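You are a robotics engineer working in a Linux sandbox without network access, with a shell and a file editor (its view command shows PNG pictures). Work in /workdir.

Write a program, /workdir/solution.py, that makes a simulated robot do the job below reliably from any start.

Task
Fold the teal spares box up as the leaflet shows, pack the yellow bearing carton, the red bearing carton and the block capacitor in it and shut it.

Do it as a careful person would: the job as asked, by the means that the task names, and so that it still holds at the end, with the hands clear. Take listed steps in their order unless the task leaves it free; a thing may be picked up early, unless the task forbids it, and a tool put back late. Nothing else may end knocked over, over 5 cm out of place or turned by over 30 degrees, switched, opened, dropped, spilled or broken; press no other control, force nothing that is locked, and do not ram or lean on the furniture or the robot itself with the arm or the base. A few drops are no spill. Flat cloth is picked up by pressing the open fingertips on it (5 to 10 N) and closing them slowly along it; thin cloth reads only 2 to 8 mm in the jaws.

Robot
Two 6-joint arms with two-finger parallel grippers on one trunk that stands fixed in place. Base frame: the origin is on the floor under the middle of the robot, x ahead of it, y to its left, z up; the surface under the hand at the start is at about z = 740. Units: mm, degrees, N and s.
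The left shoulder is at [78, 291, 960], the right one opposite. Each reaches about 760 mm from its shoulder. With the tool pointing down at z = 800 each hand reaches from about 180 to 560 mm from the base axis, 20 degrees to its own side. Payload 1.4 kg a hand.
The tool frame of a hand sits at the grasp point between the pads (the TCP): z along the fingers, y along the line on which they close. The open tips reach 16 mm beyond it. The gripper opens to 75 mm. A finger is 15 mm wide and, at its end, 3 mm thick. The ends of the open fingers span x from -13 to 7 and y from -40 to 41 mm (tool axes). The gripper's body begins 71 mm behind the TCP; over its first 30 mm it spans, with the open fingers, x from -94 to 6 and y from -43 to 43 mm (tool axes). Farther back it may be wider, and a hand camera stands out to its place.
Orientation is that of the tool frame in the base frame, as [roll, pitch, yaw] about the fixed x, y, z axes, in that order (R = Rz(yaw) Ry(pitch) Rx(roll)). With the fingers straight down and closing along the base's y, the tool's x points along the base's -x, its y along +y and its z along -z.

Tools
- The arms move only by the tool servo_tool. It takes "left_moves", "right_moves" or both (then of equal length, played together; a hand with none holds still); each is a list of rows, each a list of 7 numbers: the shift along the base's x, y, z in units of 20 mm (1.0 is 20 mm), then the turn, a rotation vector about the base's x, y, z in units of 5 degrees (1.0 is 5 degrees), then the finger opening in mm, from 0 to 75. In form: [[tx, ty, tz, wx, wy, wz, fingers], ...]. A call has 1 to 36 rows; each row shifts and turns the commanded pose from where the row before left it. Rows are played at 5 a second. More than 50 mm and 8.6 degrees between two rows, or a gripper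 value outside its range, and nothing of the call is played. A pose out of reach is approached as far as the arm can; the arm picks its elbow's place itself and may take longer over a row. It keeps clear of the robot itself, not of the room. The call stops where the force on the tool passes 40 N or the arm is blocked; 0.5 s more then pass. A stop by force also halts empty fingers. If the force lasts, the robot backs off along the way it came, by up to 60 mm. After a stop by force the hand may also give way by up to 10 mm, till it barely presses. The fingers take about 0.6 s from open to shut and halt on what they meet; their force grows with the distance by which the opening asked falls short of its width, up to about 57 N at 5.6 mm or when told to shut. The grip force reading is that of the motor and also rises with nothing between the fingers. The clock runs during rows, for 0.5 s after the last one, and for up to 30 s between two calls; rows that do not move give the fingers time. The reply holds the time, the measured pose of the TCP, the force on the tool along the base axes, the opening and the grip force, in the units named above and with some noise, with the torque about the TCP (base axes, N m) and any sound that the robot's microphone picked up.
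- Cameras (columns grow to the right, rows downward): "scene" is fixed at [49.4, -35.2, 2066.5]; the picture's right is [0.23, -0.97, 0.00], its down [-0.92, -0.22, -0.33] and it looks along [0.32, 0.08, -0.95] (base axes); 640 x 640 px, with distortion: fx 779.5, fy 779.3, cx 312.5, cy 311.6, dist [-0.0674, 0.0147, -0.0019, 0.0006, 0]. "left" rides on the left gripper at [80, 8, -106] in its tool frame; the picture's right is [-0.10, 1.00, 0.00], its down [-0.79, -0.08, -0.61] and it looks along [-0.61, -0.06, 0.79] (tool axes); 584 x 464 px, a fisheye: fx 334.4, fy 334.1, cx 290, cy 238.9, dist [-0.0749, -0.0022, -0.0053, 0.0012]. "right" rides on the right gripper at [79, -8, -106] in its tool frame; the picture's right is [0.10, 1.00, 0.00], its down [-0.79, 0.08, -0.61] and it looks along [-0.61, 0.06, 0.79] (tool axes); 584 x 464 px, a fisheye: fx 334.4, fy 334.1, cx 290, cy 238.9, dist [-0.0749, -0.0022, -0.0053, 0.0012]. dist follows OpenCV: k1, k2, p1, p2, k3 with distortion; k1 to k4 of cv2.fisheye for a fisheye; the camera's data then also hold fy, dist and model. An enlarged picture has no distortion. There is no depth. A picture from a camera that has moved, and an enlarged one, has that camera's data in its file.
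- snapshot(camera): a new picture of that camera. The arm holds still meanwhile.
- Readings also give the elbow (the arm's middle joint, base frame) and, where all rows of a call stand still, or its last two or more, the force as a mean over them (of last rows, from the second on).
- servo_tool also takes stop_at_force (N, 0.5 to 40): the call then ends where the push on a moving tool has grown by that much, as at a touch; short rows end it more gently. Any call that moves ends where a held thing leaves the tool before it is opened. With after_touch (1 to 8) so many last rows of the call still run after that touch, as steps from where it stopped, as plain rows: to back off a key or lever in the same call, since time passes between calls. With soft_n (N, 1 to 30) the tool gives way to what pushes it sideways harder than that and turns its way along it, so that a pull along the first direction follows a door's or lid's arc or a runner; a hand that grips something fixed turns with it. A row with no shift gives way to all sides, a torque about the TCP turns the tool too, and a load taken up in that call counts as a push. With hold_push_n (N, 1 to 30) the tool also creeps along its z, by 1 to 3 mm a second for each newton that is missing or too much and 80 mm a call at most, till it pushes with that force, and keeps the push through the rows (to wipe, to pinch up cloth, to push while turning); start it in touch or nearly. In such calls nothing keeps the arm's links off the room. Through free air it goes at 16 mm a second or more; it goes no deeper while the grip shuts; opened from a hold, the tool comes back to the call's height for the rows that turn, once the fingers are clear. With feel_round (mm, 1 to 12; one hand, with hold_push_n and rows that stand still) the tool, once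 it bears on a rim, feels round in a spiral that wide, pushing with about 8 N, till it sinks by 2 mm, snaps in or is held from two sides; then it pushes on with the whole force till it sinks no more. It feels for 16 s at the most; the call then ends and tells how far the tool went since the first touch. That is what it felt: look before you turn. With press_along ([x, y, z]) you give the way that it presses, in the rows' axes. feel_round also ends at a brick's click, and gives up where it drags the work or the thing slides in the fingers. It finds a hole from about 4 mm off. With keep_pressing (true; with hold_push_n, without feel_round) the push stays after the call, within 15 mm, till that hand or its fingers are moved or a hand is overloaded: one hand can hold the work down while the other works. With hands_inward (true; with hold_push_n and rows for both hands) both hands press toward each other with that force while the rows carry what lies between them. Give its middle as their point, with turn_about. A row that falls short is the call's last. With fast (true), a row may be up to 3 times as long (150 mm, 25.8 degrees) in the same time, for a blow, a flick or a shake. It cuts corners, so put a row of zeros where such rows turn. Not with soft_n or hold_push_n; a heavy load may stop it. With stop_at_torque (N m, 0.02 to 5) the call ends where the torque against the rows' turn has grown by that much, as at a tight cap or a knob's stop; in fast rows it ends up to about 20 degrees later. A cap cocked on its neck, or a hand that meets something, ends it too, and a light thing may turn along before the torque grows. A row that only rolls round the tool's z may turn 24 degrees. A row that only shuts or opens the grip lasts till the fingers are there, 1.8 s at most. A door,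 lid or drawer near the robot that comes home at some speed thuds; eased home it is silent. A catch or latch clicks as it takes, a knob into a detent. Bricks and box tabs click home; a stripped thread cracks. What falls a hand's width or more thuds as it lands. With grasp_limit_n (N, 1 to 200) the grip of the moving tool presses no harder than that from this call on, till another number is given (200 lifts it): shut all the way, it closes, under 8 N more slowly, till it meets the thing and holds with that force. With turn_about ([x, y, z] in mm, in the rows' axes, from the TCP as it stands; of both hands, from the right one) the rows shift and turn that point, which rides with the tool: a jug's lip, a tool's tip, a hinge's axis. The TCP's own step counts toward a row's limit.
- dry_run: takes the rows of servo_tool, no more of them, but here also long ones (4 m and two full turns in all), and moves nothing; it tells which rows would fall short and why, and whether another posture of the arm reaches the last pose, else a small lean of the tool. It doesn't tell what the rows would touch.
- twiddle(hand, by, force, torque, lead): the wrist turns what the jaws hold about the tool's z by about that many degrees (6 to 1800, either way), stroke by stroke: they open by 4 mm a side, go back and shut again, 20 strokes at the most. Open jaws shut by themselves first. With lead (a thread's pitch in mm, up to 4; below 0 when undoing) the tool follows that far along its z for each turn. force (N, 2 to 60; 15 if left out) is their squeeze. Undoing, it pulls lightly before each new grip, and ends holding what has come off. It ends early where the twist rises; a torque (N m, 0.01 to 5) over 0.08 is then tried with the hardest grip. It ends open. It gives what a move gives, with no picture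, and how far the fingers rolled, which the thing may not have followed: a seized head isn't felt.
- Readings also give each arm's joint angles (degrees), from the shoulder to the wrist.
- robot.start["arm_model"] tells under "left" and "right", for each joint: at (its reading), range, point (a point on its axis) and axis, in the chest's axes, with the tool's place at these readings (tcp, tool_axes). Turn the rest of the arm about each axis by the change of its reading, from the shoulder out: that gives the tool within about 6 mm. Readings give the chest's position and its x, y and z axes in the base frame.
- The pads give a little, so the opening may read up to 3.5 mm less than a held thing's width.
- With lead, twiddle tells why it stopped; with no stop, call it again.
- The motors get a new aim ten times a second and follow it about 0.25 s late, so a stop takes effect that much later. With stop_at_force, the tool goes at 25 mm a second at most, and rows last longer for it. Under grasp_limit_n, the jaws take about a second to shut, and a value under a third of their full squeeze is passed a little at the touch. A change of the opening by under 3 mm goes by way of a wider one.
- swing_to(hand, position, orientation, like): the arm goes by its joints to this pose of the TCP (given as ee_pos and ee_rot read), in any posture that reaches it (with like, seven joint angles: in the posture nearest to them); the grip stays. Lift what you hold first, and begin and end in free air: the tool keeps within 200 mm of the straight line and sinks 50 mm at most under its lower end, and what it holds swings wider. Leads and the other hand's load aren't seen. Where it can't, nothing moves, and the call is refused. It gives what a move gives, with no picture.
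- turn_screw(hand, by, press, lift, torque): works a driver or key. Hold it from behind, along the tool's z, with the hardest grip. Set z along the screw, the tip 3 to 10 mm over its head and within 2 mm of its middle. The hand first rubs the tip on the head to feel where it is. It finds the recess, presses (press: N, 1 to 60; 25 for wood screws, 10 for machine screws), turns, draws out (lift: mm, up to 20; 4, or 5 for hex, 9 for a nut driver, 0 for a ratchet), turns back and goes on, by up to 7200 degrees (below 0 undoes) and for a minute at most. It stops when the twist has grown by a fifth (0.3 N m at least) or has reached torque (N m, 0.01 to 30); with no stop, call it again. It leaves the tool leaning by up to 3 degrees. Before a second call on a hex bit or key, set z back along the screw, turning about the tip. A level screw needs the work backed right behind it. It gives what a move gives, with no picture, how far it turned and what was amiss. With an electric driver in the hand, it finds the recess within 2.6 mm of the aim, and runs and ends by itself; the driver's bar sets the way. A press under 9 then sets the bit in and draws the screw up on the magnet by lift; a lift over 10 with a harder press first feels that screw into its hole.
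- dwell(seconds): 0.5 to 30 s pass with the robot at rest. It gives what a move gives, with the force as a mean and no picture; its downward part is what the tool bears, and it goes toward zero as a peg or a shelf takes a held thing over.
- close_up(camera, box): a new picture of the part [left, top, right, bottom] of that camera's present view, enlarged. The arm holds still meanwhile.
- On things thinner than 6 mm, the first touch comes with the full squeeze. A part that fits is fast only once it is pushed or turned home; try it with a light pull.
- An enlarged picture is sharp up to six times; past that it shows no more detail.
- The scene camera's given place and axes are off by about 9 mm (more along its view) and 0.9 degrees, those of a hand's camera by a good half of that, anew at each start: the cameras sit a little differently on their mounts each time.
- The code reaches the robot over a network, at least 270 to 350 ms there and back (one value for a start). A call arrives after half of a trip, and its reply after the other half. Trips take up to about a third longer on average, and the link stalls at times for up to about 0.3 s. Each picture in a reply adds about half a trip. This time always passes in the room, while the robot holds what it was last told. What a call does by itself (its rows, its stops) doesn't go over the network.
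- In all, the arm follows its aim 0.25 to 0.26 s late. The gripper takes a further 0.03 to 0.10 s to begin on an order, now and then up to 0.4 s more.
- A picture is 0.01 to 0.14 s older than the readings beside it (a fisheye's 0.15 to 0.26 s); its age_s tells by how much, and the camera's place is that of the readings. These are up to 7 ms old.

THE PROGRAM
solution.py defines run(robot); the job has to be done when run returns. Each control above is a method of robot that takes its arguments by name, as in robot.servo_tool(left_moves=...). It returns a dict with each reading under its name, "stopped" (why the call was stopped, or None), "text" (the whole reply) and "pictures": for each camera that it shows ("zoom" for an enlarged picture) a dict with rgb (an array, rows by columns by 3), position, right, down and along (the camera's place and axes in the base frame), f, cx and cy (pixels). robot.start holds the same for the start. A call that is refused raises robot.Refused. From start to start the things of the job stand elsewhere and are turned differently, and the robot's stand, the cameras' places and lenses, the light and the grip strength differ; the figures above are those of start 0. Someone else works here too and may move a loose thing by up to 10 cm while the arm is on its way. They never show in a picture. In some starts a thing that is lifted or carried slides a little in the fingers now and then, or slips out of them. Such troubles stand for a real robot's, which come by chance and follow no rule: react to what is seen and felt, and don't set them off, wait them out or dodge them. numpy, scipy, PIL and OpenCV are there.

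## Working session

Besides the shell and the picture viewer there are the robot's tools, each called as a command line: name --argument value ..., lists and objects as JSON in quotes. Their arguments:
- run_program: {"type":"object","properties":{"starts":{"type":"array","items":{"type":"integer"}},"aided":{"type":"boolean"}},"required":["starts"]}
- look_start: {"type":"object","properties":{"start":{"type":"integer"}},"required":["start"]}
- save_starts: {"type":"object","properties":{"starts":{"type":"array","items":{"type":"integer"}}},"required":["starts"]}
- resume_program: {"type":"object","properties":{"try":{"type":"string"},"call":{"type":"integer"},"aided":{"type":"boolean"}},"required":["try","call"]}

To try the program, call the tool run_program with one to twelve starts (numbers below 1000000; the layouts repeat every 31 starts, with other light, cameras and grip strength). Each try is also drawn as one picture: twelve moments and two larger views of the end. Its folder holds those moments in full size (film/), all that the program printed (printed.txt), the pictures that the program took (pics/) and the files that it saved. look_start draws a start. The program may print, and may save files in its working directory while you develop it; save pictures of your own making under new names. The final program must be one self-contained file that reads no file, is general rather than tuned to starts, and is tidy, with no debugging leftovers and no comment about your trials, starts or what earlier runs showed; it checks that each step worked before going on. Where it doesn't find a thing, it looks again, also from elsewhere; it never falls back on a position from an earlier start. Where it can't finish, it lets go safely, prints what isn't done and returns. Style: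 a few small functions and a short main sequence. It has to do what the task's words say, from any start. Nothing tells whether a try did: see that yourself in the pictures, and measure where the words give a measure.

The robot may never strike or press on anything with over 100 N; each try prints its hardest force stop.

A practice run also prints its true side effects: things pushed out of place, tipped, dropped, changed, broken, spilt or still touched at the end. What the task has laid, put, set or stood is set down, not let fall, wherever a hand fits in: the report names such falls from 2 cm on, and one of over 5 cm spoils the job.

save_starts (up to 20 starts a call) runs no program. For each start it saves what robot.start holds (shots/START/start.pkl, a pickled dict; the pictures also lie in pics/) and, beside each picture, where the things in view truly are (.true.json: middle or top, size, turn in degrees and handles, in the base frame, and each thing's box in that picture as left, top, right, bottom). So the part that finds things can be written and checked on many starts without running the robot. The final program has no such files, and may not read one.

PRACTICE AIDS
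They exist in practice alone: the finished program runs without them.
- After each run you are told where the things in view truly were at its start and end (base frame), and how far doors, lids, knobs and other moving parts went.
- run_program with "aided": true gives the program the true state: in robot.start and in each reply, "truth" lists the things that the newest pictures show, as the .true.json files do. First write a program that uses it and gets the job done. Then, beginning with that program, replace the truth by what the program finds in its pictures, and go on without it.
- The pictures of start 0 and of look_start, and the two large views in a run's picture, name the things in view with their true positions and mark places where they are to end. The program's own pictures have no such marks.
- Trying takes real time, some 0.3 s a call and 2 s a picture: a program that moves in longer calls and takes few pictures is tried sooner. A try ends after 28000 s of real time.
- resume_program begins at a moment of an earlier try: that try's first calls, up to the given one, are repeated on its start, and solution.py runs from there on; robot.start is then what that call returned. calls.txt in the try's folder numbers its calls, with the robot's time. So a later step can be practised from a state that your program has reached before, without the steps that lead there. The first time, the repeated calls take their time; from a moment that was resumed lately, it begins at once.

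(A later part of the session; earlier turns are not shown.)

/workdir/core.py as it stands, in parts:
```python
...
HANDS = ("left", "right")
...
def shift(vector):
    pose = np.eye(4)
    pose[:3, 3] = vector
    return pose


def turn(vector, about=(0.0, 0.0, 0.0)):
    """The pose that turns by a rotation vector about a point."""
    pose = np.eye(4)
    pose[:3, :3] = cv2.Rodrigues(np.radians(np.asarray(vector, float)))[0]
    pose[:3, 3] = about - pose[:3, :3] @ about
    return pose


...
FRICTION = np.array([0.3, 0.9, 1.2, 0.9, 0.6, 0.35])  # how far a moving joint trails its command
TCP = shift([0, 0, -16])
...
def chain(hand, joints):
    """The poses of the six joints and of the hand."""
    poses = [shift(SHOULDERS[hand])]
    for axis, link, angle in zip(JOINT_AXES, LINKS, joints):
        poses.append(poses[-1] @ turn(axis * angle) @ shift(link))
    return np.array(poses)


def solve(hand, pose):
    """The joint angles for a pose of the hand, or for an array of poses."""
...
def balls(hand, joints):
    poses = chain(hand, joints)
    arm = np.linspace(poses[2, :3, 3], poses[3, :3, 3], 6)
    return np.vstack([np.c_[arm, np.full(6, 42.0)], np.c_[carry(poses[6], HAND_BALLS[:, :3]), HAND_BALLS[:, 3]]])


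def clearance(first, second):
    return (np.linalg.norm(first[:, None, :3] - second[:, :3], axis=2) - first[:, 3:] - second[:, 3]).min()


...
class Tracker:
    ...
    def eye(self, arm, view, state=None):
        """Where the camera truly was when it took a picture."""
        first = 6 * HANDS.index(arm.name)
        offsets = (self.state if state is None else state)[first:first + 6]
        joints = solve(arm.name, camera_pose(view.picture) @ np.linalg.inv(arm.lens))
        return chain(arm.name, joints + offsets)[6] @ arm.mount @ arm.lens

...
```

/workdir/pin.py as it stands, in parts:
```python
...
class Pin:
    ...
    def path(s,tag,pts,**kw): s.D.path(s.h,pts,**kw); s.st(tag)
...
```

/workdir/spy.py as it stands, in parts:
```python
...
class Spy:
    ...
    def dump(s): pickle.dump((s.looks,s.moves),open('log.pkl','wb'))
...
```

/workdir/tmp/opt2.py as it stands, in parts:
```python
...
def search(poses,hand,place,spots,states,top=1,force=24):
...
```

run_program --starts '[20,53,82,113]'

```text
start 20: the program ran to its end; ended at 122 s after 66 calls; force stops 0; side effects: none; picture: runs/020_start20/film.png
truly, at the start (base frame, mm): teal spares box middle [403.0, -59.0, 741.0], turned 139.0 degrees; bearing carton middle [419.0, 452.0, 748.0], turned -101.0 degrees; teal spares box inside top [402.0, -60.0, 743.0], turned 139.0 degrees; bearing carton middle [552.0, 269.0, 748.0], turned 132.0 degrees; block capacitor middle [418.0, -336.0, 750.0], turned 151.0 degrees; teal spares box back wall middle [340.0, -131.0, 741.0], turned to -0.0 degrees (shut 90.0, open 0.0); teal spares box right back ear middle [264.0, -65.0, 741.0], turned to 0.0 degrees (shut 90.0, open 0.0); teal spares box right side middle [327.0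, 7.0, 741.0], turned to -0.0 degrees (shut 90.0, open 0.0); teal spares box lid middle [281.0, -200.0, 741.0], turned to 0.0 degrees (shut 90.0, open 0.0); teal spares box right lid wing middle [211.0, -143.0, 741.0], turned to 0.0 degrees (shut 90.0, open 0.0); teal spares box left back ear middle [416.0, -197.0, 741.0], turned to 0.0 degrees (shut 90.0, open 0.0); teal spares box left side middle [479.0, -125.0, 741.0], turned to -0.0 degrees (shut 90.0, open 0.0); teal spares box left lid wing middle [347.0, -261.0, 741.0], turned to 0.0 degrees (shut 90.0, open 0.0); teal spares box right front ear middle [391.0, 80.0, 741.0], turned to -0.0 degrees (shut 90.0, open 0.0); teal spares box front wall middle [465.0, 13.0, 741.0], turned to -0.0 degrees (shut 90.0, open 0.0); teal spares box lid flap middle [224.0, -265.0, 741.0], turned to 0.0 degrees (shut 90.0, open 0.0)
truly, at the end (base frame, mm): teal spares box middle [403.0, -59.0, 741.0], turned 139.0 degrees; bearing carton middle [419.0, 452.0, 748.0], turned -101.0 degrees; teal spares box inside top [402.0, -60.0, 743.0], turned 139.0 degrees; bearing carton middle [552.0, 269.0, 748.0], turned 132.0 degrees; block capacitor middle [418.0, -336.0, 750.0], turned 151.0 degrees; teal spares box left lid wing middle [347.0, -261.0, 741.0], turned to 0.0 degrees (shut 90.0, open 0.0); teal spares box lid middle [281.0, -200.0, 741.0], turned to 0.0 degrees (shut 90.0, open 0.0); teal spares box lid flap middle [224.0, -265.0, 741.0], turned to 0.0 degrees (shut 90.0, open 0.0); teal spares box right front ear middle [391.0, 80.0, 741.0], turned to -0.0 degrees (shut 90.0, open 0.0); teal spares box left back ear middle [416.0, -197.0, 741.0], turned to 0.0 degrees (shut 90.0, open 0.0); teal spares box back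 wall middle [340.0, -131.0, 741.0], turned to -0.0 degrees (shut 90.0, open 0.0); teal spares box right lid wing middle [211.0, -143.0, 741.0], turned to 0.0 degrees (shut 90.0, open 0.0); teal spares box right side middle [327.0, 7.0, 741.0], turned to -0.0 degrees (shut 90.0, open 0.0); teal spares box inner wall middle [501.0, 54.0, 741.0], turned to 0.0 degrees (shut 90.0, open 0.0); teal spares box wall top middle [483.0, 34.0, 741.0], turned to -0.0 degrees (shut 90.0, open 0.0); teal spares box right back ear middle [264.0, -65.0, 741.0], turned to 0.0 degrees (shut 90.0, open 0.0)
truly, parts that move: teal spares box back wall turns from 90 (shut) to 0 (open) degrees: -0 at the start, -0 to -0 on the way, -0 at the end; teal spares box right back ear turns from 90 (shut) to 0 (open) degrees: 0 at the start, 0 to 0 on the way, 0 at the end; teal spares box right side turns from 90 (shut) to 0 (open) degrees: -0 at the start, -0 to -0 on the way, -0 at the end; teal spares box lid turns from 90 (shut) to 0 (open) degrees: 0 at the start, 0 to 0 on the way, 0 at the end; teal spares box right lid wing turns from 90 (shut) to 0 (open) degrees: 0 at the start, 0 to 0 on the way, 0 at the end; teal spares box left back ear turns from 90 (shut) to 0 (open) degrees: 0 at the start, 0 to 0 on the way, 0 at the end; teal spares box left side turns from 90 (shut) to 0 (open) degrees: -0 at the start, -0 to -0 on the way, -0 at the end; teal spares box left lid wing turns from 90 (shut) to 0 (open) degrees: 0 at the start, 0 to 0 on the way, 0 at the end

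start 53: the program ran to its end; ended at 121 s after 66 calls; force stops 0; side effects: none; picture: runs/020_start53/film.png
truly, at the start (base frame, mm): teal spares box middle [483.0, 2.0, 741.0], turned -157.0 degrees; bearing carton middle [335.0, 324.0, 748.0], turned 118.0 degrees; teal spares box inside top [484.0, 0.0, 743.0], turned -157.0 degrees; bearing carton middle [542.0, 443.0, 748.0], turned -41.0 degrees; block capacitor middle [280.0, -210.0, 750.0], turned 137.0 degrees; teal spares box right side middle [391.0, -38.0, 741.0], turned to -0.0 degrees (shut 90.0, open 0.0); teal spares box right back ear middle [428.0, -125.0, 741.0], turned to 0.0 degrees (shut 90.0, open 0.0); teal spares box right front ear middle [353.0, 52.0, 741.0], turned to -0.0 degrees (shut 90.0, open 0.0); teal spares box inner wall middle [425.0, 140.0, 741.0], turned to 0.0 degrees (shut 90.0, open 0.0); teal spares box right lid wing middle [474.0, -208.0, 741.0], turned to 0.0 degrees (shut 90.0, open 0.0); teal spares box wall top middle [435.0, 115.0, 741.0], turned to -0.0 degrees (shut 90.0, open 0.0); teal spares box back wall middle [521.0, -86.0, 741.0], turned to -0.0 degrees (shut 90.0, open 0.0); teal spares box front wall middle [446.0, 90.0, 741.0], turned to -0.0 degrees (shut 90.0, open 0.0); teal spares box lid middle [556.0, -170.0, 741.0], turned to 0.0 degrees (shut 90.0, open 0.0); teal spares box left front ear middle [538.0, 131.0, 741.0], turned to -0.0 degrees (shut 90.0, open 0.0); teal spares box left side middle [576.0, 41.0, 741.0], turned to -0.0 degrees (shut 90.0, open 0.0)
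truly, at the end (base frame, mm): teal spares box middle [483.0, 2.0, 741.0], turned -157.0 degrees; bearing carton middle [335.0, 324.0, 748.0], turned 118.0 degrees; teal spares box inside top [484.0, 0.0, 743.0], turned -157.0 degrees; bearing carton middle [542.0, 443.0, 748.0], turned -41.0 degrees; block capacitor middle [280.0, -210.0, 750.0], turned 137.0 degrees; teal spares box right lid wing middle [474.0, -208.0, 741.0], turned to 0.0 degrees (shut 90.0, open 0.0); teal spares box right back ear middle [428.0, -125.0, 741.0], turned to 0.0 degrees (shut 90.0, open 0.0); teal spares box lid middle [556.0, -170.0, 741.0], turned to 0.0 degrees (shut 90.0, open 0.0); teal spares box lid flap middle [590.0, -249.0, 741.0], turned to 0.0 degrees (shut 90.0, open 0.0); teal spares box inner wall middle [425.0, 140.0, 741.0], turned to 0.0 degrees (shut 90.0, open 0.0); teal spares box wall top middle [435.0, 115.0, 741.0], turned to -0.0 degrees (shut 90.0, open 0.0); teal spares box back wall middle [521.0, -86.0, 741.0], turned to -0.0 degrees (shut 90.0, open 0.0); teal spares box right side middle [391.0, -38.0, 741.0], turned to -0.0 degrees (shut 90.0, open 0.0); teal spares box right front ear middle [353.0, 52.0, 741.0], turned to -0.0 degrees (shut 90.0, open 0.0); teal spares box front wall middle [446.0, 90.0, 741.0], turned to -0.0 degrees (shut 90.0, open 0.0); teal spares box left lid wing middle [640.0, -137.0, 741.0], turned to 0.0 degrees (shut 90.0, open 0.0)
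truly, parts that move: teal spares box right side turns from 90 (shut) to 0 (open) degrees: -0 at the start, -0 to -0 on the way, -0 at the end; teal spares box right back ear turns from 90 (shut) to 0 (open) degrees: 0 at the start, 0 to 0 on the way, 0 at the end; teal spares box right front ear turns from 90 (shut) to 0 (open) degrees: -0 at the start, -0 to -0 on the way, -0 at the end; teal spares box inner wall turns from 90 (shut) to 0 (open) degrees: 0 at the start, 0 to 0 on the way, 0 at the end; teal spares box right lid wing turns from 90 (shut) to 0 (open) degrees: 0 at the start, 0 to 0 on the way, 0 at the end; teal spares box wall top turns from 90 (shut) to 0 (open) degrees: -0 at the start, -0 to -0 on the way, -0 at the end; teal spares box back wall turns from 90 (shut) to 0 (open) degrees: -0 at the start, -0 to -0 on the way, -0 at the end; teal spares box front wall turns from 90 (shut) to 0 (open) degrees: -0 at the start, -0 to -0 on the way, -0 at the end

start 82: the program ran to its end; ended at 108 s after 260 calls; force stops 0; side effects: none; picture: runs/020_start82/film.png
truly, at the start (base frame, mm): teal spares box middle [403.0, -59.0, 741.0], turned 139.0 degrees; bearing carton middle [419.0, 452.0, 748.0], turned -101.0 degrees; teal spares box inside top [402.0, -60.0, 743.0], turned 139.0 degrees; bearing carton middle [552.0, 269.0, 748.0], turned 132.0 degrees; block capacitor middle [418.0, -336.0, 750.0], turned 151.0 degrees; teal spares box back wall middle [340.0, -131.0, 741.0], turned to -0.0 degrees (shut 90.0, open 0.0); teal spares box right back ear middle [264.0, -65.0, 741.0], turned to 0.0 degrees (shut 90.0, open 0.0); teal spares box lid middle [281.0, -200.0, 741.0], turned to 0.0 degrees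 (shut 90.0, open 0.0); teal spares box right side middle [327.0, 7.0, 741.0], turned to -0.0 degrees (shut 90.0, open 0.0); teal spares box right front ear middle [391.0, 81.0, 741.0], turned to -0.0 degrees (shut 90.0, open 0.0); teal spares box right lid wing middle [211.0, -143.0, 741.0], turned to 0.0 degrees (shut 90.0, open 0.0); teal spares box left back ear middle [416.0, -197.0, 741.0], turned to 0.0 degrees (shut 90.0, open 0.0); teal spares box left side middle [479.0, -125.0, 741.0], turned to -0.0 degrees (shut 90.0, open 0.0); teal spares box left lid wing middle [347.0, -261.0, 741.0], turned to 0.0 degrees (shut 90.0, open 0.0); teal spares box front wall middle [465.0, 13.0, 741.0], turned to -0.0 degrees (shut 90.0, open 0.0); teal spares box lid flap middle [225.0, -265.0, 741.0], turned to 0.0 degrees (shut 90.0, open 0.0)
truly, at the end (base frame, mm): teal spares box middle [403.0, -59.0, 741.0], turned 139.0 degrees; bearing carton middle [419.0, 452.0, 748.0], turned -101.0 degrees; teal spares box inside top [402.0, -60.0, 743.0], turned 139.0 degrees; bearing carton middle [552.0, 269.0, 748.0], turned 132.0 degrees; block capacitor middle [418.0, -336.0, 750.0], turned 151.0 degrees; teal spares box left lid wing middle [347.0, -261.0, 741.0], turned to 0.0 degrees (shut 90.0, open 0.0); teal spares box lid middle [281.0, -200.0, 741.0], turned to 0.0 degrees (shut 90.0, open 0.0); teal spares box lid flap middle [225.0, -265.0, 741.0], turned to 0.0 degrees (shut 90.0, open 0.0); teal spares box left back ear middle [416.0, -197.0, 741.0], turned to 0.0 degrees (shut 90.0, open 0.0); teal spares box back wall middle [340.0, -131.0, 741.0], turned to -0.0 degrees (shut 90.0, open 0.0); teal spares box right lid wing middle [211.0, -143.0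, 741.0], turned to 0.0 degrees (shut 90.0, open 0.0); teal spares box right front ear middle [391.0, 81.0, 741.0], turned to -0.0 degrees (shut 90.0, open 0.0); teal spares box left side middle [479.0, -125.0, 741.0], turned to -0.0 degrees (shut 90.0, open 0.0); teal spares box right back ear middle [264.0, -65.0, 741.0], turned to 0.0 degrees (shut 90.0, open 0.0); teal spares box right side middle [327.0, 7.0, 741.0], turned to -0.0 degrees (shut 90.0, open 0.0); teal spares box inner wall middle [501.0, 55.0, 741.0], turned to 0.0 degrees (shut 90.0, open 0.0)
truly, parts that move: teal spares box back wall turns from 90 (shut) to 0 (open) degrees: -0 at the start, -0 to -0 on the way, -0 at the end; teal spares box right back ear turns from 90 (shut) to 0 (open) degrees: 0 at the start, 0 to 0 on the way, 0 at the end; teal spares box lid turns from 90 (shut) to 0 (open) degrees: 0 at the start, 0 to 0 on the way, 0 at the end; teal spares box right side turns from 90 (shut) to 0 (open) degrees: -0 at the start, -0 to -0 on the way, -0 at the end; teal spares box right front ear turns from 90 (shut) to 0 (open) degrees: -0 at the start, -0 to -0 on the way, -0 at the end; teal spares box right lid wing turns from 90 (shut) to 0 (open) degrees: 0 at the start, 0 to 0 on the way, 0 at the end; teal spares box left back ear turns from 90 (shut) to 0 (open) degrees: 0 at the start, 0 to 0 on the way, 0 at the end; teal spares box left side turns from 90 (shut) to 0 (open) degrees: -0 at the start, -0 to -0 on the way, -0 at the end

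start 113: the program ran to its end; ended at 100 s after 260 calls; force stops 0; side effects: none; picture: runs/020_start113/film.png
truly, at the start (base frame, mm): teal spares box middle [403.0, -59.0, 741.0], turned 139.0 degrees; bearing carton middle [419.0, 452.0, 748.0], turned -101.0 degrees; teal spares box inside top [402.0, -60.0, 743.0], turned 139.0 degrees; bearing carton middle [552.0, 269.0, 748.0], turned 132.0 degrees; block capacitor middle [418.0, -336.0, 750.0], turned 151.0 degrees; teal spares box back wall middle [340.0, -131.0, 741.0], turned to -0.0 degrees (shut 90.0, open 0.0); teal spares box lid middle [281.0, -200.0, 741.0], turned to 0.0 degrees (shut 90.0, open 0.0); teal spares box right back ear middle [264.0, -65.0, 741.0], turned to 0.0 degrees (shut 90.0, open 0.0); teal spares box right lid wing middle [211.0, -143.0, 741.0], turned to 0.0 degrees (shut 90.0, open 0.0); teal spares box left back ear middle [416.0, -197.0, 741.0], turned to 0.0 degrees (shut 90.0, open 0.0); teal spares box right side middle [327.0, 7.0, 741.0], turned to -0.0 degrees (shut 90.0, open 0.0); teal spares box left lid wing middle [347.0, -261.0, 741.0], turned to 0.0 degrees (shut 90.0, open 0.0); teal spares box left side middle [479.0, -125.0, 741.0], turned to -0.0 degrees (shut 90.0, open 0.0); teal spares box lid flap middle [224.0, -265.0, 741.0], turned to 0.0 degrees (shut 90.0, open 0.0); teal spares box front wall middle [465.0, 13.0, 741.0], turned to -0.0 degrees (shut 90.0, open 0.0); teal spares box right front ear middle [391.0, 80.0, 741.0], turned to -0.0 degrees (shut 90.0, open 0.0)
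truly, at the end (base frame, mm): teal spares box middle [403.0, -59.0, 741.0], turned 139.0 degrees; bearing carton middle [419.0, 452.0, 748.0], turned -101.0 degrees; teal spares box inside top [402.0, -60.0, 743.0], turned 139.0 degrees; bearing carton middle [552.0, 269.0, 748.0], turned 132.0 degrees; block capacitor middle [418.0, -336.0, 750.0], turned 151.0 degrees; teal spares box left lid wing middle [347.0, -261.0, 741.0], turned to 0.0 degrees (shut 90.0, open 0.0); teal spares box lid middle [281.0, -200.0, 741.0], turned to 0.0 degrees (shut 90.0, open 0.0); teal spares box lid flap middle [224.0, -265.0, 741.0], turned to 0.0 degrees (shut 90.0, open 0.0); teal spares box left back ear middle [416.0, -197.0, 741.0], turned to 0.0 degrees (shut 90.0, open 0.0); teal spares box back wall middle [340.0, -131.0, 741.0], turned to -0.0 degrees (shut 90.0, open 0.0); teal spares box right lid wing middle [211.0, -143.0, 741.0], turned to 0.0 degrees (shut 90.0, open 0.0); teal spares box right front ear middle [391.0, 80.0, 741.0], turned to -0.0 degrees (shut 90.0, open 0.0); teal spares box left side middle [479.0, -125.0, 741.0], turned to -0.0 degrees (shut 90.0, open 0.0); teal spares box right back ear middle [264.0, -65.0, 741.0], turned to 0.0 degrees (shut 90.0, open 0.0); teal spares box right side middle [327.0, 7.0, 741.0], turned to -0.0 degrees (shut 90.0, open 0.0); teal spares box inner wall middle [501.0, 54.0, 741.0], turned to 0.0 degrees (shut 90.0, open 0.0)
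truly, parts that move: teal spares box back wall turns from 90 (shut) to 0 (open) degrees: -0 at the start, -0 to -0 on the way, -0 at the end; teal spares box lid turns from 90 (shut) to 0 (open) degrees: 0 at the start, 0 to 0 on the way, 0 at the end; teal spares box right back ear turns from 90 (shut) to 0 (open) degrees: 0 at the start, 0 to 0 on the way, 0 at the end; teal spares box right lid wing turns from 90 (shut) to 0 (open) degrees: 0 at the start, 0 to 0 on the way, 0 at the end; teal spares box left back ear turns from 90 (shut) to 0 (open) degrees: 0 at the start, 0 to 0 on the way, 0 at the end; teal spares box right side turns from 90 (shut) to 0 (open) degrees: -0 at the start, -0 to -0 on the way, -0 at the end; teal spares box left lid wing turns from 90 (shut) to 0 (open) degrees: 0 at the start, 0 to 0 on the way, 0 at the end; teal spares box left side turns from 90 (shut) to 0 (open) degrees: -0 at the start, -0 to -0 on the way, -0 at the end
```

```bash
cd /workdir && python3 - <<'E'
import pickle,numpy as np,re,collections
from core import *
np.set_printoptions(precision=2,suppress=True,linewidth=200)
o=pickle.load(open('runs/020_start20/probe.pkl','rb'))
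print(o[0][2][:900]); print(o[0][3],o[1][3])
d=pickle.load(open('runs/020_start82/probe.pkl','rb'))
for x in d[2:6]: print(x[0],x[6][:600] if x[0]=='dry' else x[1],x[7] if x[0]=='dry' else '')
print(collections.Counter(x[0] for x in d))
E
```

```text
time: 1.2
left_ee_pos: [331.4, 290.3, 902.9]
left_ee_rot: [-180.0, 0.3, -179.7]
left_ft_force: [6.1, -1.3, 1.9]
left_wrist_torque: [0.02, 0.13, 0.13]
left_width: 75.1
left_finger_force: 0.0
left_joint angles: [1.8, 11.7, 0.0, 109.4, 58.7, 90.0, 2.0]
left_elbow: [133.0, 299.9, 1218.7]
right_ee_pos: [322.8, -86.5, 952.9]
right_ee_rot: [178.7, 0.4, -179.8]
right_ft_force: [-4.1, -2.8, -0.1]
right_wrist_torque: [0.02, 0.0, -0.01]
right_width: 74.8
right_finger_force: 0.1
right_joint angles: [34.5, 21.7, 0.0, 84.8, 72.5, 89.2, 34.3]
right_elbow: [157.6, -236.5, 1205.5]
chest position: [-0.0, -0.1, 959.9]
chest axes: [[1.0, 0.0, 0.0], [0.0, 1.0, 0.0], [0.0, 0.0, 1.0]]
1.2 2.7
dry every row is in reach {'stopped': None, 'every row is in reach': ''}
dry right hand would fall short: row 22, 23, 24, 25, 26, 27, 28, 29, 30, 31, 32, 33 (row 22: the arm would meet the other arm; short by 4.0 mm and 0.0 degrees; another posture of the arm reaches the last pose) {'stopped': None, 'right hand would fall short': 'row 22, 23, 24, 25, 26, 27, 28, 29, 30, 31, 32, 33 (row 22: the arm would meet the other arm; short by 4.0 mm and 0.0 degrees; another posture of the arm reaches the last pose)'}
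dry right hand would fall short: row 16, 17, 18, 19, 20, 21, 22, 23, 24, 25, 26, 27, 28, 29, 30, 31, 32, 33 (row 16: the arm would meet the other arm; short by 7.0 mm and 0.0 degrees; another posture of the arm reaches the last pose) {'stopped': None, 'right hand would fall short': 'row 16, 17, 18, 19, 20, 21, 22, 23, 24, 25, 26, 27, 28, 29, 30, 31, 32, 33 (row 16: the arm would meet the other arm; short by 7.0 mm and 0.0 degrees; another posture of the arm reaches the last pose)'}
dry right hand would fall short: row 17, 18, 19, 20, 21, 22, 23, 24, 25, 26, 27, 28, 29, 30, 31, 32, 33 (row 17: the arm would meet the other arm; short by 7.0 mm and 0.0 degrees; another posture of the arm reaches the last pose) {'stopped': None, 'right hand would fall short': 'row 17, 18, 19, 20, 21, 22, 23, 24, 25, 26, 27, 28, 29, 30, 31, 32, 33 (row 17: the arm would meet the other arm; short by 7.0 mm and 0.0 degrees; another posture of the arm reaches the last pose)'}
Counter({'dry': 258, 'swing': 2})
```

```bash
cd /workdir && cat > tmp/fr.py <<'E'
import pickle,numpy as np,sys
sys.path.insert(0,'/workdir')
from core import *
np.set_printoptions(precision=2,suppress=True,linewidth=200)
for r in (20,53):
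  o=pickle.load(open(f'/workdir/runs/020_start{r}/probe.pkl','rb'))
  for h in HANDS:
    E=[];S=[];Q=[];ST=[];D=[]; sl=np.zeros(6)
    for x in o:
        if x[0]!='move': continue
        _,step,tr,rep=x; t=np.array(tr[h])
        for dq in np.diff(t,axis=0): sl=np.clip(sl+dq/FRICTION,-1,1)
        P=shift(rep[h+'_ee_pos'])@turn(Rotation.from_euler('xyz',rep[h+'_ee_rot'],degrees=True).as_rotvec(degrees=True))@np.linalg.inv(TCP)
        E.append(solve(h,P)-t[-1]); S.append(sl.copy()); Q.append(t[-1]); ST.append(step); D.append(t[-1]-t[-2])
    E,S,Q,ST,D=map(np.array,(E,S,Q,ST,D))
    print(r,h,len(E),'raw rms',E.std(0),'mean',E.mean(0))
    for j in range(6):
        A=np.c_[np.ones(len(E)),S[:,j]]; c=np.linalg.lstsq(A,E[:,j],rcond=None)[0]; res=E[:,j]-A@c
        print(' j',j+1,c,'res',round(res.std(),2),'by step',[ (s,round(float(np.mean((E[ST==s,j]-c[0])*S[ST==s,j])/np.mean(S[ST==s,j]**2)),2)) for s in (35,12,4,18)])
    if r==20 and h=='left':
        for k in range(12): print(ST[k],Q[k],'D',D[k],'S',S[k],'E',E[k])
E
python3 tmp/fr.py
```

```text
20 left 64 raw rms [0.16 0.36 0.35 0.39 0.28 0.24] mean [-0.02  0.01  0.05 -0.07 -0.   -0.08]
 j 1 [-0.04 -0.12] res 0.11 by step [(35, -0.13), (12, -0.11), (4, -0.15), (18, -0.12)]
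 j 2 [ 0.05 -0.32] res 0.2 by step [(35, -0.33), (12, -0.36), (4, -0.34), (18, -0.27)]
 j 3 [ 0.06 -0.24] res 0.26 by step [(35, -0.25), (12, -0.18), (4, -0.27), (18, -0.28)]
 j 4 [-0.13 -0.35] res 0.22 by step [(35, -0.33), (12, -0.35), (4, -0.34), (18, -0.36)]
 j 5 [ 0.03 -0.26] res 0.13 by step [(35, -0.25), (12, -0.25), (4, -0.3), (18, -0.26)]
 j 6 [-0.07 -0.18] res 0.16 by step [(35, -0.17), (12, -0.11), (4, -0.25), (18, -0.18)]
35 [-14.53  24.19  92.79  68.74   4.94  68.34] D [-0.66  0.73  0.   -0.22  0.38  6.24] S [-1.  1. -1. -1.  1.  1.] E [ 0.15  0.   -0.08  0.19 -0.12 -0.03]
12 [-14.53  27.46  95.67  62.59   4.94  68.34] D [-0.    1.16  0.88 -2.04 -0.    0.  ] S [-1.  1.  1. -1.  1.  1.] E [ 0.13 -0.16 -0.39  0.57 -0.16  0.04]
4 [-16.19  27.36  95.81  62.39   5.1   66.68] D [-0.55 -0.02  0.04 -0.06  0.05 -0.55] S [-1.   0.9  1.  -1.   1.  -1. ] E [ 0.23 -0.02 -0.51  0.73 -0.25  0.44]
18 [-16.19  23.61  92.37  69.59   5.1   66.68] D [ 0.   -1.77 -1.85  3.62  0.    0.  ] S [-1. -1. -1.  1.  1. -1.] E [ 0.21  0.46  0.02 -0.06 -0.26  0.42]
35 [-33.1   27.08  92.88  63.63 -14.99  53.1 ] D [-1.74  0.4   0.25 -0.9  -2.24 -1.36] S [-1.    1.   -0.37 -1.   -1.   -1.  ] E [ 0.01 -0.39  0.06 -0.04  0.14  0.16]
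12 [-33.1   30.63  95.31  57.64 -14.99  53.1 ] D [ 0.    1.25  0.73 -1.97  0.   -0.  ] S [-1.  1.  1. -1. -1. -1.] E [ 0.2  -0.45  0.07  0.07  0.2   0.23]
4 [-31.74  31.49  93.88  57.85 -15.07  54.51] D [ 0.45  0.29 -0.49  0.08 -0.03  0.46] S [ 1.    1.   -0.19 -0.77 -1.    1.  ] E [-0.17 -0.39  0.48 -0.08  0.26 -0.2 ]
18 [-31.74  27.47  90.97  64.78 -15.07  54.51] D [ 0.   -1.91 -1.59  3.5  -0.    0.  ] S [ 1. -1. -1.  1. -1.  1.] E [-0.2   0.3   0.17 -0.45  0.26 -0.23]
35 [-10.37  13.38 107.29  47.61 -12.35 -17.02] D [ 1.7  -1.38  1.74 -1.46  0.23 -4.94] S [ 1. -1.  1. -1.  1. -1.] E [-0.21  0.49 -0.29  0.21 -0.05  0.19]
12 [-10.37  17.24 110.38  40.66 -12.35 -17.02] D [ 0.    1.37  0.94 -2.32  0.    0.  ] S [ 1.  1.  1. -1.  1. -1.] E [-0.15 -0.3  -0.24  0.38 -0.15  0.1 ]
4 [-11.88  18.32 108.83  41.45 -12.66 -18.54] D [-0.5   0.36 -0.52  0.27 -0.1  -0.5 ] S [-1.    1.   -0.29 -0.12  0.5  -1.  ] E [ 0.08 -0.13  0.01 -0.15  0.13  0.15]
18 [-11.88  13.98 105.18  49.44 -12.66 -18.54] D [-0.   -2.05 -1.95  4.   -0.    0.  ] S [-1.  -1.  -1.   1.   0.5 -1. ] E [ 0.18  0.47  0.05 -0.39  0.18  0.21]
20 right 64 raw rms [0.16 0.43 0.46 0.4  0.25 0.2 ] mean [0.12 0.   0.1  0.04 0.01 0.12]
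 j 1 [ 0.12 -0.1 ] res 0.13 by step [(35, -0.13), (12, -0.06), (4, -0.12), (18, -0.1)]
 j 2 [ 0.04 -0.36] res 0.25 by step [(35, -0.35), (12, -0.36), (4, -0.34), (18, -0.39)]
 j 3 [ 0.14 -0.26] res 0.39 by step [(35, -0.32), (12, -0.29), (4, -0.13), (18, -0.28)]
 j 4 [-0.02 -0.33] res 0.25 by step [(35, -0.35), (12, -0.34), (4, -0.3), (18, -0.31)]
 j 5 [ 0.02 -0.23] res 0.12 by step [(35, -0.23), (12, -0.22), (4, -0.23), (18, -0.24)]
 j 6 [ 0.12 -0.16] res 0.12 by step [(35, -0.2), (12, -0.13), (4, -0.15), (18, -0.15)]
53 left 64 raw rms [0.2  0.41 0.36 0.39 0.27 0.21] mean [ 0.03 -0.02  0.17 -0.05 -0.06 -0.01]
 j 1 [ 0.02 -0.14] res 0.14 by step [(35, -0.14), (12, -0.07), (4, -0.18), (18, -0.18)]
 j 2 [ 0.02 -0.36] res 0.22 by step [(35, -0.34), (12, -0.39), (4, -0.38), (18, -0.31)]
 j 3 [ 0.19 -0.21] res 0.3 by step [(35, -0.29), (12, -0.15), (4, -0.3), (18, -0.13)]
 j 4 [-0.1  -0.31] res 0.25 by step [(35, -0.39), (12, -0.3), (4, -0.32), (18, -0.24)]
 j 5 [-0.02 -0.27] res 0.13 by step [(35, -0.23), (12, -0.25), (4, -0.31), (18, -0.3)]
 j 6 [ 0.   -0.14] res 0.15 by step [(35, -0.16), (12, -0.05), (4, -0.2), (18, -0.17)]
53 right 64 raw rms [0.2  0.42 0.32 0.45 0.22 0.33] mean [-0.23  0.22 -0.12  0.04 -0.02 -0.22]
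 j 1 [-0.25 -0.11] res 0.17 by step [(35, -0.12), (12, -0.02), (4, -0.19), (18, -0.11)]
 j 2 [ 0.22 -0.36] res 0.23 by step [(35, -0.34), (12, -0.41), (4, -0.4), (18, -0.32)]
 j 3 [-0.09 -0.22] res 0.24 by step [(35, -0.14), (12, -0.25), (4, -0.25), (18, -0.25)]
 j 4 [-0.02 -0.36] res 0.3 by step [(35, -0.28), (12, -0.46), (4, -0.33), (18, -0.35)]
 j 5 [-0.01 -0.2 ] res 0.11 by step [(35, -0.21), (12, -0.21), (4, -0.19), (18, -0.19)]
 j 6 [-0.25 -0.27] res 0.19 by step [(35, -0.28), (12, -0.22), (4, -0.34), (18, -0.24)]
```

```bash
cd /workdir
cat > tmp/col.py <<'E'
import pickle,numpy as np,sys,re,collections
sys.path.insert(0,'/workdir')
from core import *
np.set_printoptions(precision=0,suppress=True,linewidth=200)
data=[];C=collections.Counter()
for r in (82,113):
  for x in pickle.load(open(f'/workdir/runs/020_start{r}/probe.pkl','rb')):
    if x[0]!='dry': continue
    _,A,B0,e,wl,wr,t,_=x
    if t.startswith('every'): data.append((A,shift(-e*150)@B0,e,wl,wr,0)); C['free']+=1; continue
    m=re.match(r'right hand would fall short: row (\d+).*\(row \d+: (.*?);',t)
    if not m or 'left hand' in t: C['left '+t[t.find('('):][:50]]+=1; continue
    k=int(m.group(1))
    if k<=3 or 'other arm' not in m.group(2): C[f'{k<=3} '+m.group(2)]+=1; continue
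    data.append((A,shift(-e*(k-3.5)*5)@B0,e,wl,wr,1)); C['hit']+=1
print(C)
pickle.dump(data,open('/workdir/tmp/col.pkl','wb'))
cl=np.array([clearance(balls('left',solve('left',d[0])),balls('right',solve('right',d[1]))) for d in data]); hit=np.array([d[5] for d in data])>0
print('hit',np.percentile(cl[hit],[0,5,25,50,75,95,100])); print('free',np.percentile(cl[~hit],[0,5,25,50,75,95,100]))
who=collections.defaultdict(list)
for d,c in zip(data,cl):
    if d[5]:
        a,b=balls('left',solve('left',d[0])),balls('right',solve('right',d[1]))
        D=np.linalg.norm(a[:,None,:3]-b[:,:3],axis=2)-a[:,3:]-b[:,3]; i,j=sorted(np.unravel_index(D.argmin(),D.shape)); who[i,j].append(c)
for k in sorted(who):
    if len(who[k])>3: print(k,len(who[k]),np.percentile(who[k],[0,50,100]))
E
python3 tmp/col.py
```

```text
Counter({'hit': 335, 'free': 118, "True the arm would meet the robot's body": 55, "False the arm would meet the robot's body": 7, "left (row 1: the arm would meet the robot's body; short": 1})
hit [-46. -34. -12.   4.  21.  36.  59.]
free [-52. -42. -33. -24. -11.  13.  46.]
(np.int64(7), np.int64(15)) 6 [-27. -10.  14.]
(np.int64(8), np.int64(8)) 26 [-38.  -2.  37.]
(np.int64(8), np.int64(9)) 42 [-46.  12.  38.]
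(np.int64(8), np.int64(10)) 21 [-37.  -3.  52.]
(np.int64(8), np.int64(11)) 21 [-34.  17.  40.]
(np.int64(8), np.int64(13)) 10 [-3. 21. 42.]
(np.int64(8), np.int64(15)) 14 [-39.  -8.  38.]
(np.int64(9), np.int64(9)) 17 [-14.  10.  32.]
(np.int64(9), np.int64(10)) 20 [-20.  11.  35.]
(np.int64(9), np.int64(11)) 10 [-36.   7.  41.]
(np.int64(9), np.int64(12)) 7 [-26.   4.  40.]
(np.int64(9), np.int64(13)) 11 [-15.  19.  28.]
(np.int64(9), np.int64(15)) 8 [-35.  -3.  55.]
(np.int64(10), np.int64(11)) 6 [-8. 11. 28.]
(np.int64(10), np.int64(13)) 4 [-1. 29. 59.]
(np.int64(10), np.int64(15)) 11 [-44. -19.  30.]
(np.int64(11), np.int64(13)) 5 [20. 28. 36.]
(np.int64(11), np.int64(15)) 5 [-13. -10.   9.]
(np.int64(12), np.int64(15)) 21 [-44. -23.  28.]
(np.int64(13), np.int64(13)) 12 [20. 35. 45.]
(np.int64(13), np.int64(15)) 17 [-32.  -5.  45.]
(np.int64(15), np.int64(15)) 10 [-37.  -1.  24.]
```

```bash
cd /workdir && cat > tmp/col2.py <<'E'
import pickle,numpy as np,sys
sys.path.insert(0,'/workdir')
from core import *
np.set_printoptions(precision=0,suppress=True,linewidth=200)
data=pickle.load(open('/workdir/tmp/col.pkl','rb'))
hit=np.array([d[5] for d in data])>0
FL=np.array([chain('left',solve('left',d[0])) for d in data]); FR=np.array([chain('right',solve('right',d[1])) for d in data])
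W=np.array([[d[3],d[4]] for d in data])
# x,y,z,r ; mirrored if y>0
H0=np.array([[0,0,-10,12],[-15,0,-45,24],[-48,0,-75,24],[-10,0,-75,24],[-75,25,-102,26],[-12,25,-102,26],[-44,25,-102,26],[-44,0,-135,45],[-44,0,-165,45],[-44,0,-200,50],[20,0,-135,15],[50,0,-130,15],[80,0,-122,22]],float)
mir=H0[:,1]>0
def build(p):
    H=p[:H0.size].reshape(-1,4).copy(); H[~mir,1]=0
    return np.vstack([H,H[mir]*[1,-1,1,1]]),p[H0.size:]
def bl(F,H,a,w):
    c=np.einsum('nij,kj->nki',F[:,6,:3,:3],H[:,:3])+F[:,6,None,:3,3]
    arm=F[:,2,None,:3,3]+np.linspace(0,1,6)[None,:,None]*(F[:,3,None,:3,3]-F[:,2,None,:3,3])
    r=np.r_[H[:,3],np.full(6,a[0])]
    return np.concatenate([c,arm],1),r
def cl(p,T=0):
    H,a=build(p); (A,r),(B,_)=bl(FL,H,a,W[:,0]),bl(FR,H,a,W[:,1])
    D=(np.linalg.norm(A[:,:,None]-B[:,None],axis=-1)-r[:,None]-r).reshape(len(A),-1); m=D.min(1)
    return m if not T else m-T*np.log(np.exp(-(D-m[:,None])/T).sum(1))
p0=np.r_[H0.ravel(),42]; p=p0.copy()
for T in (2,.5,.1):
    def res(p):
        c=cl(p,T); return np.r_[np.where(hit,c,np.minimum(c,0))/4,(p-p0)/15]
    p=least_squares(res,p,loss='soft_l1',max_nfev=25).x
c=cl(p); print(build(p)); print('hit',np.percentile(c[hit],[0,1,5,25,50,75,95,99,100])); print('free',np.percentile(c[~hit],[0,5,25,50,75,95,100]))
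for k in np.argsort(-np.abs(c*hit))[:10]: print(c[k],W[k],solve('left',data[k][0]),solve('right',data[k][1]),np.linalg.norm((data[k][0]-data[k][1])[:3,3]))
pickle.dump(p,open('/workdir/tmp/colp.pkl','wb'))
E
time python3 tmp/col2.py; python3 - <<'E'
import pickle,re,numpy as np,sys
sys.path.insert(0,'/workdir')
from core import *
np.set_printoptions(precision=0,suppress=True,linewidth=200)
n=0
for r in (82,113):
  for x in pickle.load(open(f'/workdir/runs/020_start{r}/probe.pkl','rb')):
    if x[0]=='dry' and 'body' in x[6]:
        k=int(re.search(r'row (\d+)',x[6]).group(1)); P=x[1] if x[6].startswith('left') else shift(-x[3]*(max(k,3)-3)*5)@x[2]; h='left' if x[6].startswith('left') else 'right'
        b=balls(h,solve(h,P))[6:]; i=np.argmin(b[:,0]-b[:,3])
        if k>3 or n%5==0: print(k,P[:3,3],solve(h,P),i,b[i])
        n+=1
E
```

```text
(array([[  -2.,    0.,  -14.,    6.],
       [   1.,    0.,  -40.,   12.],
       [ -54.,    0.,  -83.,   -1.],
       [ -16.,    0.,  -83.,    7.],
       [ -59.,   66., -104.,   12.],
       [   7.,   71.,  -79.,   12.],
       [ -92.,   26.,  -79.,    9.],
       [ -57.,    0., -119.,    6.],
       [ -29.,    0., -140.,   15.],
       [ -51.,    0., -211.,   63.],
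       [  28.,    0., -110.,    4.],
       [  73.,    0., -115.,    8.],
       [ 120.,    0.,  -79.,   12.],
       [ -59.,  -66., -104.,   12.],
       [   7.,  -71.,  -79.,   12.],
       [ -92.,  -26.,  -79.,    9.]]), array([40.]))
hit [-38. -21. -13.  -4.   1.   6.  14.  26.  50.]
free [-20.  -7.  -1.   4.   9.  17.  29.]
50.02695288176759 [ 0 30] [-56.  40.  89.  46. -24.  38.] [20. 40. 77. 64.  5. 40.] 215.09835289742549
-38.19870594372084 [30  0] [ -22.   48.   84.   32.   21. -100.] [ 34.  70.  51.  60.  31. -87.] 186.2544320280961
31.86449568280573 [0 0] [-33.  35.  86.  57.  19.  77.] [ 38.  39.  90.  61. -15. -24.] 194.3300858399078
27.44697969842928 [30 30] [-23.  46.  63.  62.   3. -98.] [ 40.  32.  92.  58.   4. -27.] 239.5851126278597
-26.78304523947753 [ 0 30] [-39.  37.  88.  66. -30.  41.] [ 57.  17.  96.  65.   2. -97.] 252.05269843183007
26.518708353734368 [ 0 30] [-46.  22. 103.  42.  -1.  50.] [ 31.  16. 104.  34. -20.   2.] 131.1611761062163
26.162594765111685 [30  0] [-26.  48.  71.  35.  23.   4.] [ 30.  46.  75.  59.  -4. -61.] 150.3252329354868
-25.400359135792947 [ 0 75] [-53.  40. 101.   5.  -5.  64.] [ 26.  34.  98.  48. -23.  69.] 82.8475853298528
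25.200941987274526 [ 0 75] [-36.  39.  77.  62.   1.  67.] [30. 59. 51. 57. -4. 31.] 136.87851701070153
24.950340021472982 [ 0 30] [-62.  48.  76.  74. -18. 102.] [ 16.  12. 127.  31. -22.  -1.] 198.9480008018949
2 [259. -58. 771.] [ 53.  23. 110.  42.  -8. -64.] 2 [214. -22. 881.  30.]
19 [293.  12. 740.] [ 48.  31. 111.  16.   1.  67.] 9 [188.  10. 842.  25.]
2 [ 337. -133.  763.] [ 30.  16. 129.   7.   4.  23.] 9 [ 212. -160.  833.   25.]
2 [ 219. -106.  721.] [ 47.  34. 110.  42.   3.  40.] 9 [ 144. -100.  847.   25.]
21 [315.  52. 765.] [60. 45. 76. 51. 25. 49.] 9 [191.  49. 841.  25.]
2 [163. -60. 806.] [ 71.  21. 104.  58.  10.  13.] 9 [ 105. -114.  928.   25.]
30 [263. 127. 719.] [62. 53. 72. 39. -1. 28.] 9 [183.  54. 817.  25.]
2 [148. -35. 784.] [ 58.  14. 123.  30. -23. -11.] 9 [ 148. -154.  869.   25.]
2 [ 200. -238.  712.] [ 31.  34. 123.  43.  -5. -57.] 4 [ 215. -209.  811.   30.]
2 [228. -77. 755.] [ 49.  18. 124.  23.  -3.  12.] 9 [ 150. -150.  853.   25.]
2 [ 182. -113.  811.] [ 65.  -0. 128.  51.  -4. -82.] 2 [116. -99. 915.  30.]
30 [276.  78. 681.] [ 73.  72.  51.  69.  18. -75.] 7 [194. 149. 837.  50.]
4 [ 258. -155.  659.] [ 22.  41. 129.   5.  -7.  63.] 9 [ 193. -121.  785.   25.]
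2 [ 223. -209.  790.] [ 48.   2. 134.  48.   5. -81.] 2 [ 161. -157.  884.   30.]
2 [ 260. -226.  671.] [ 38.  45. 118.  25.  21.   0.] 9 [ 183. -230.  794.   25.]
30 [268. -34. 752.] [ 43.  22. 123.  15.  -4.  70.] 9 [173. -32. 863.  25.]
33 [296. -20. 733.] [ 50.  35. 102.  31.  11.  48.] 9 [186. -26. 828.  25.]
2 [ 228. -240.  698.] [ 27.  45. 110.  48.  11.  19.] 9 [ 183. -208.  833.   25.]
real	2m23.304s
user	1m48.648s
sys	0m37.307s
```

```bash
cd /workdir && ls runs/019_start51/film runs/020_start20/film | head -40; python3 - <<'E'
import cv2,glob
fs=sorted(glob.glob('/workdir/runs/019_start51/film/*'))
ims=[cv2.imread(f) for f in fs]; print([i.shape for i in ims])
E
```

```text
runs/019_start51/film:
00_0s.png
01_16s.png
02_27s.png
03_33s.png
04_49s.png
05_61s.png
06_72s.png
07_89s.png
08_104s.png
09_112s.png
10_128s.png
11_140s.png

runs/020_start20/film:
00_0s.png
01_13s.png
02_21s.png
03_34s.png
04_42s.png
05_55s.png
06_64s.png
07_81s.png
08_88s.png
09_103s.png
10_109s.png
11_122s.png
[(400, 640, 3), (400, 640, 3), (400, 640, 3), (400, 640, 3), (400, 640, 3), (400, 640, 3), (400, 640, 3), (400, 640, 3), (400, 640, 3), (400, 640, 3), (400, 640, 3), (400, 640, 3)]
```

```bash
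cd /workdir && python3 - <<'E'
import cv2,glob,numpy as np
fs=sorted(glob.glob('/workdir/runs/020_start20/film/*'))
ims=[cv2.resize(cv2.imread(fs[i])[0:330,120:450],None,fx=1.5,fy=1.5,interpolation=cv2.INTER_CUBIC) for i in (1,3,5,6,8,10)]
a=np.vstack([np.hstack(ims[:3]),np.hstack(ims[3:])]); cv2.imwrite('tmp/a.png',(255*(a/255.)**.65).astype('u1'))
E
```

```text
(no output)
```

View /workdir/tmp/a.png

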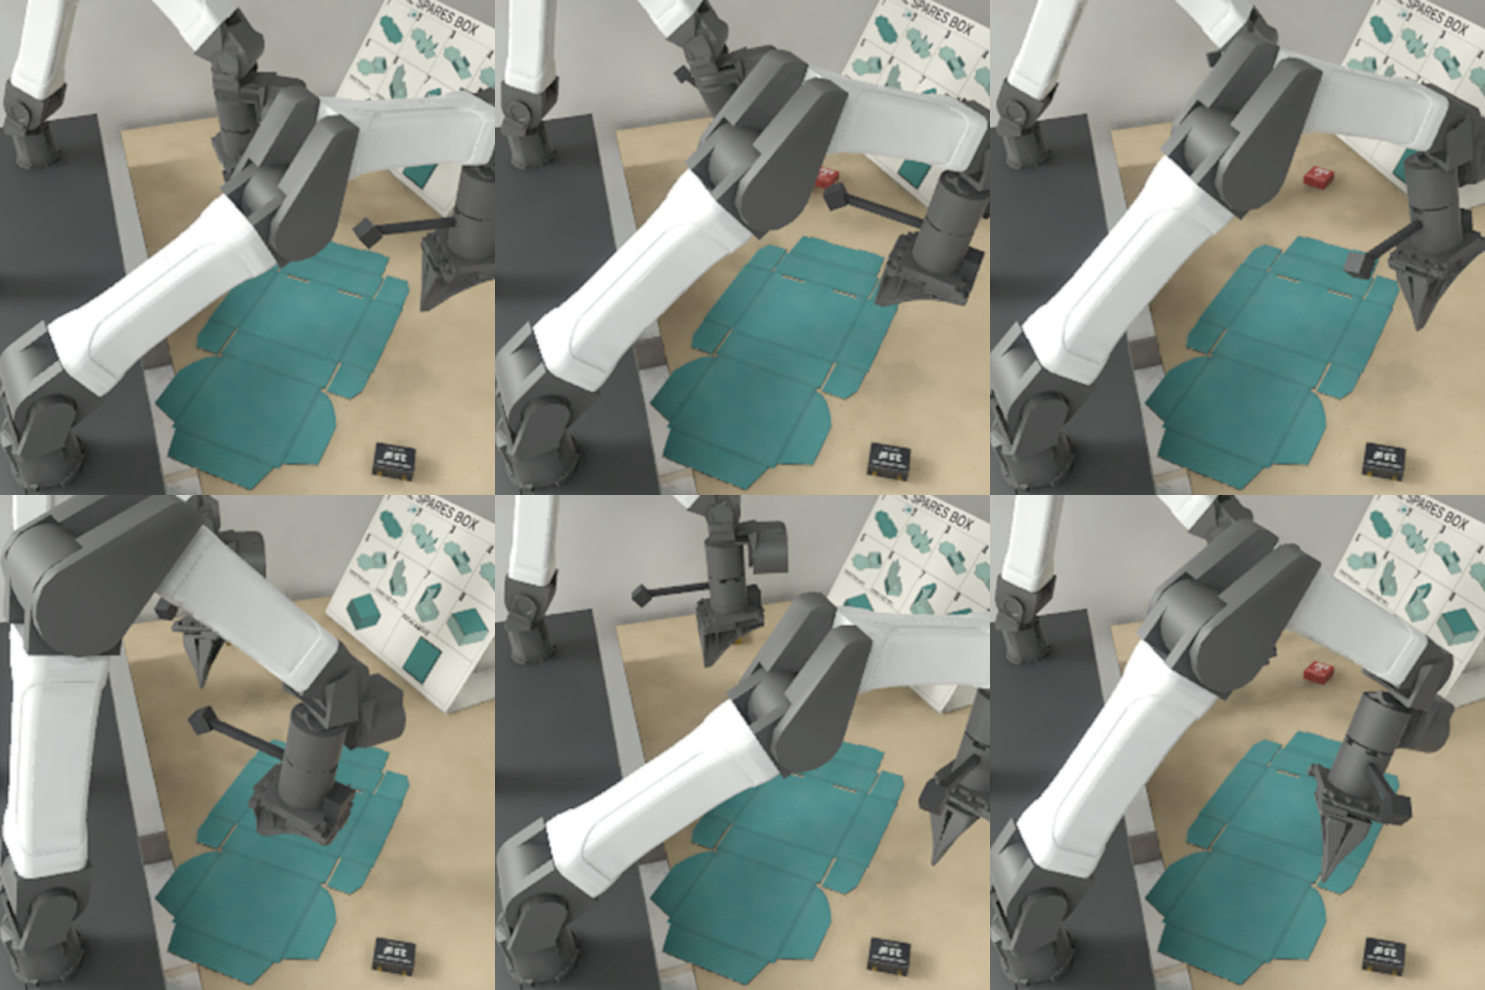

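```bash
cd /workdir && cat > tmp/col2.py <<'E'
import pickle,numpy as np,sys
sys.path.insert(0,'/workdir')
from core import *
np.set_printoptions(precision=0,suppress=True,linewidth=200)
data=pickle.load(open('/workdir/tmp/col.pkl','rb'))
hit=np.array([d[5] for d in data])>0
FL=np.array([chain('left',solve('left',d[0])) for d in data]); FR=np.array([chain('right',solve('right',d[1])) for d in data])
W=np.array([[d[3],d[4]] for d in data])
# frame,x,y,z,r ; mirrored if y>0
H0=np.array([[6,0,0,-10,12],[6,-15,0,-45,24],[6,-75,28,-95,22],[6,-12,28,-95,22],[6,-44,28,-95,22],[6,-44,0,-135,35],[6,-44,0,-165,35],[6,-44,0,-195,35],[6,35,0,-130,10],[6,80,0,-122,15],
 [4,0,0,0,35],[4,SGN*55,0,0,35],[4,SGN*45,0,-40,35],[3,0,0,0,40],[3,0,0,-50,35],[3,0,0,-110,35],[3,0,0,-170,35]],float) if (SGN:=float(sys.argv[1])) else 0
mir=H0[:,2]>0; fr=np.r_[H0[:,0],H0[mir,0]].astype(int)
def build(p):
    H=p.reshape(-1,4).copy(); H[~mir,1]=0
    return np.vstack([H,H[mir]*[1,-1,1,1]])
def bl(F,H): return np.einsum('nkij,kj->nki',F[:,fr,:3,:3],H[:,:3])+F[:,fr,:3,3]
def cl(p,T=0,jac=False):
    H=build(p); A,B,r=bl(FL,H),bl(FR,H),H[:,3]
    d=A[:,:,None]-B[:,None]; n=np.linalg.norm(d,axis=-1); D=n-r[:,None]-r; m=D.min((1,2))
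    if not T: return m,D
    w=np.exp(-(D-m[:,None,None])/T); s=w.sum((1,2)); c=m-T*np.log(s)
    if not jac: return c
    w/=s[:,None,None]; u=d/n[...,None]*w[...,None]
    J=np.concatenate([np.einsum('nki,nkij->nkj',u.sum(2),FL[:,fr,:3,:3])-np.einsum('nki,nkij->nkj',u.sum(1),FR[:,fr,:3,:3]),-(w.sum(2)+w.sum(1))[...,None]],2)
    K=J[:,:len(H0)].copy(); K[:,mir]+=J[:,len(H0):]*[1,-1,1,1]; K[:,~mir,1]=0
    return c,K.reshape(len(c),-1)
p0=H0[:,1:].ravel(); p=p0.copy()
for T in (4,2,.7,.2):
    def res(p):
        c=cl(p,T); return np.r_[np.where(hit,c,np.minimum(c,0))/4,(p-p0)/12]
    def jac(p):
        c,K=cl(p,T,1); return np.vstack([K*(hit|(c<0))[:,None]/4,np.eye(len(p))/12])
    p=least_squares(res,p,jac,loss='soft_l1',max_nfev=60).x
c,D=cl(p); H=build(p); use=np.bincount(np.array([np.unravel_index(x.argmin(),x.shape) for x in D[hit]]).ravel(),minlength=len(H))
print(np.c_[fr,H,use]); print('hit',np.percentile(c[hit],[0,1,5,25,50,75,95,99,100])); print('free',np.percentile(c[~hit],[0,5,25,50,75,95,100]))
for k in np.argsort(-np.abs(c*hit))[:6]: print(round(c[k]),W[k],solve('left',data[k][0]),solve('right',data[k][1]),np.unravel_index(D[k].argmin(),D[k].shape))
E
python3 tmp/col2.py 1; python3 tmp/col2.py -1
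```

```text
Traceback (most recent call last):
  File "/workdir/tmp/col2.py", line 33, in <module>
    p=least_squares(res,p,jac,loss='soft_l1',max_nfev=60).x
      ~~~~~~~~~~~~~^^^^^^^^^^^^^^^^^^^^^^^^^^^^^^^^^^^^^^
  File "/workdir/tmp/col2.py", line 30, in res
    c=cl(p,T); return np.r_[np.where(hit,c,np.minimum(c,0))/4,(p-p0)/12]
  File "/workdir/tmp/col2.py", line 18, in cl
    H=build(p); A,B,r=bl(FL,H),bl(FR,H),H[:,3]
                      ~~^^^^^^
  File "/workdir/tmp/col2.py", line 16, in bl
    def bl(F,H): return np.einsum('nkij,kj->nki',F[:,fr,:3,:3],H[:,:3])+F[:,fr,:3,3]
                        ~~~~~~~~~~~~~~~~~~~~~~~~~~~~~~~~~~~~~~~~~~~~~~~^~~~~~~~~~~~~
ValueError: operands could not be broadcast together with shapes (453,20,3) (20,453,3) 
Traceback (most recent call last):
  File "/workdir/tmp/col2.py", line 33, in <module>
    p=least_squares(res,p,jac,loss='soft_l1',max_nfev=60).x
      ~~~~~~~~~~~~~^^^^^^^^^^^^^^^^^^^^^^^^^^^^^^^^^^^^^^
  File "/workdir/tmp/col2.py", line 30, in res
    c=cl(p,T); return np.r_[np.where(hit,c,np.minimum(c,0))/4,(p-p0)/12]
  File "/workdir/tmp/col2.py", line 18, in cl
    H=build(p); A,B,r=bl(FL,H),bl(FR,H),H[:,3]
                      ~~^^^^^^
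  File "/workdir/tmp/col2.py", line 16, in bl
    def bl(F,H): return np.einsum('nkij,kj->nki',F[:,fr,:3,:3],H[:,:3])+F[:,fr,:3,3]
                        ~~~~~~~~~~~~~~~~~~~~~~~~~~~~~~~~~~~~~~~~~~~~~~~^~~~~~~~~~~~~
ValueError: operands could not be broadcast together with shapes (453,20,3) (20,453,3) 
```

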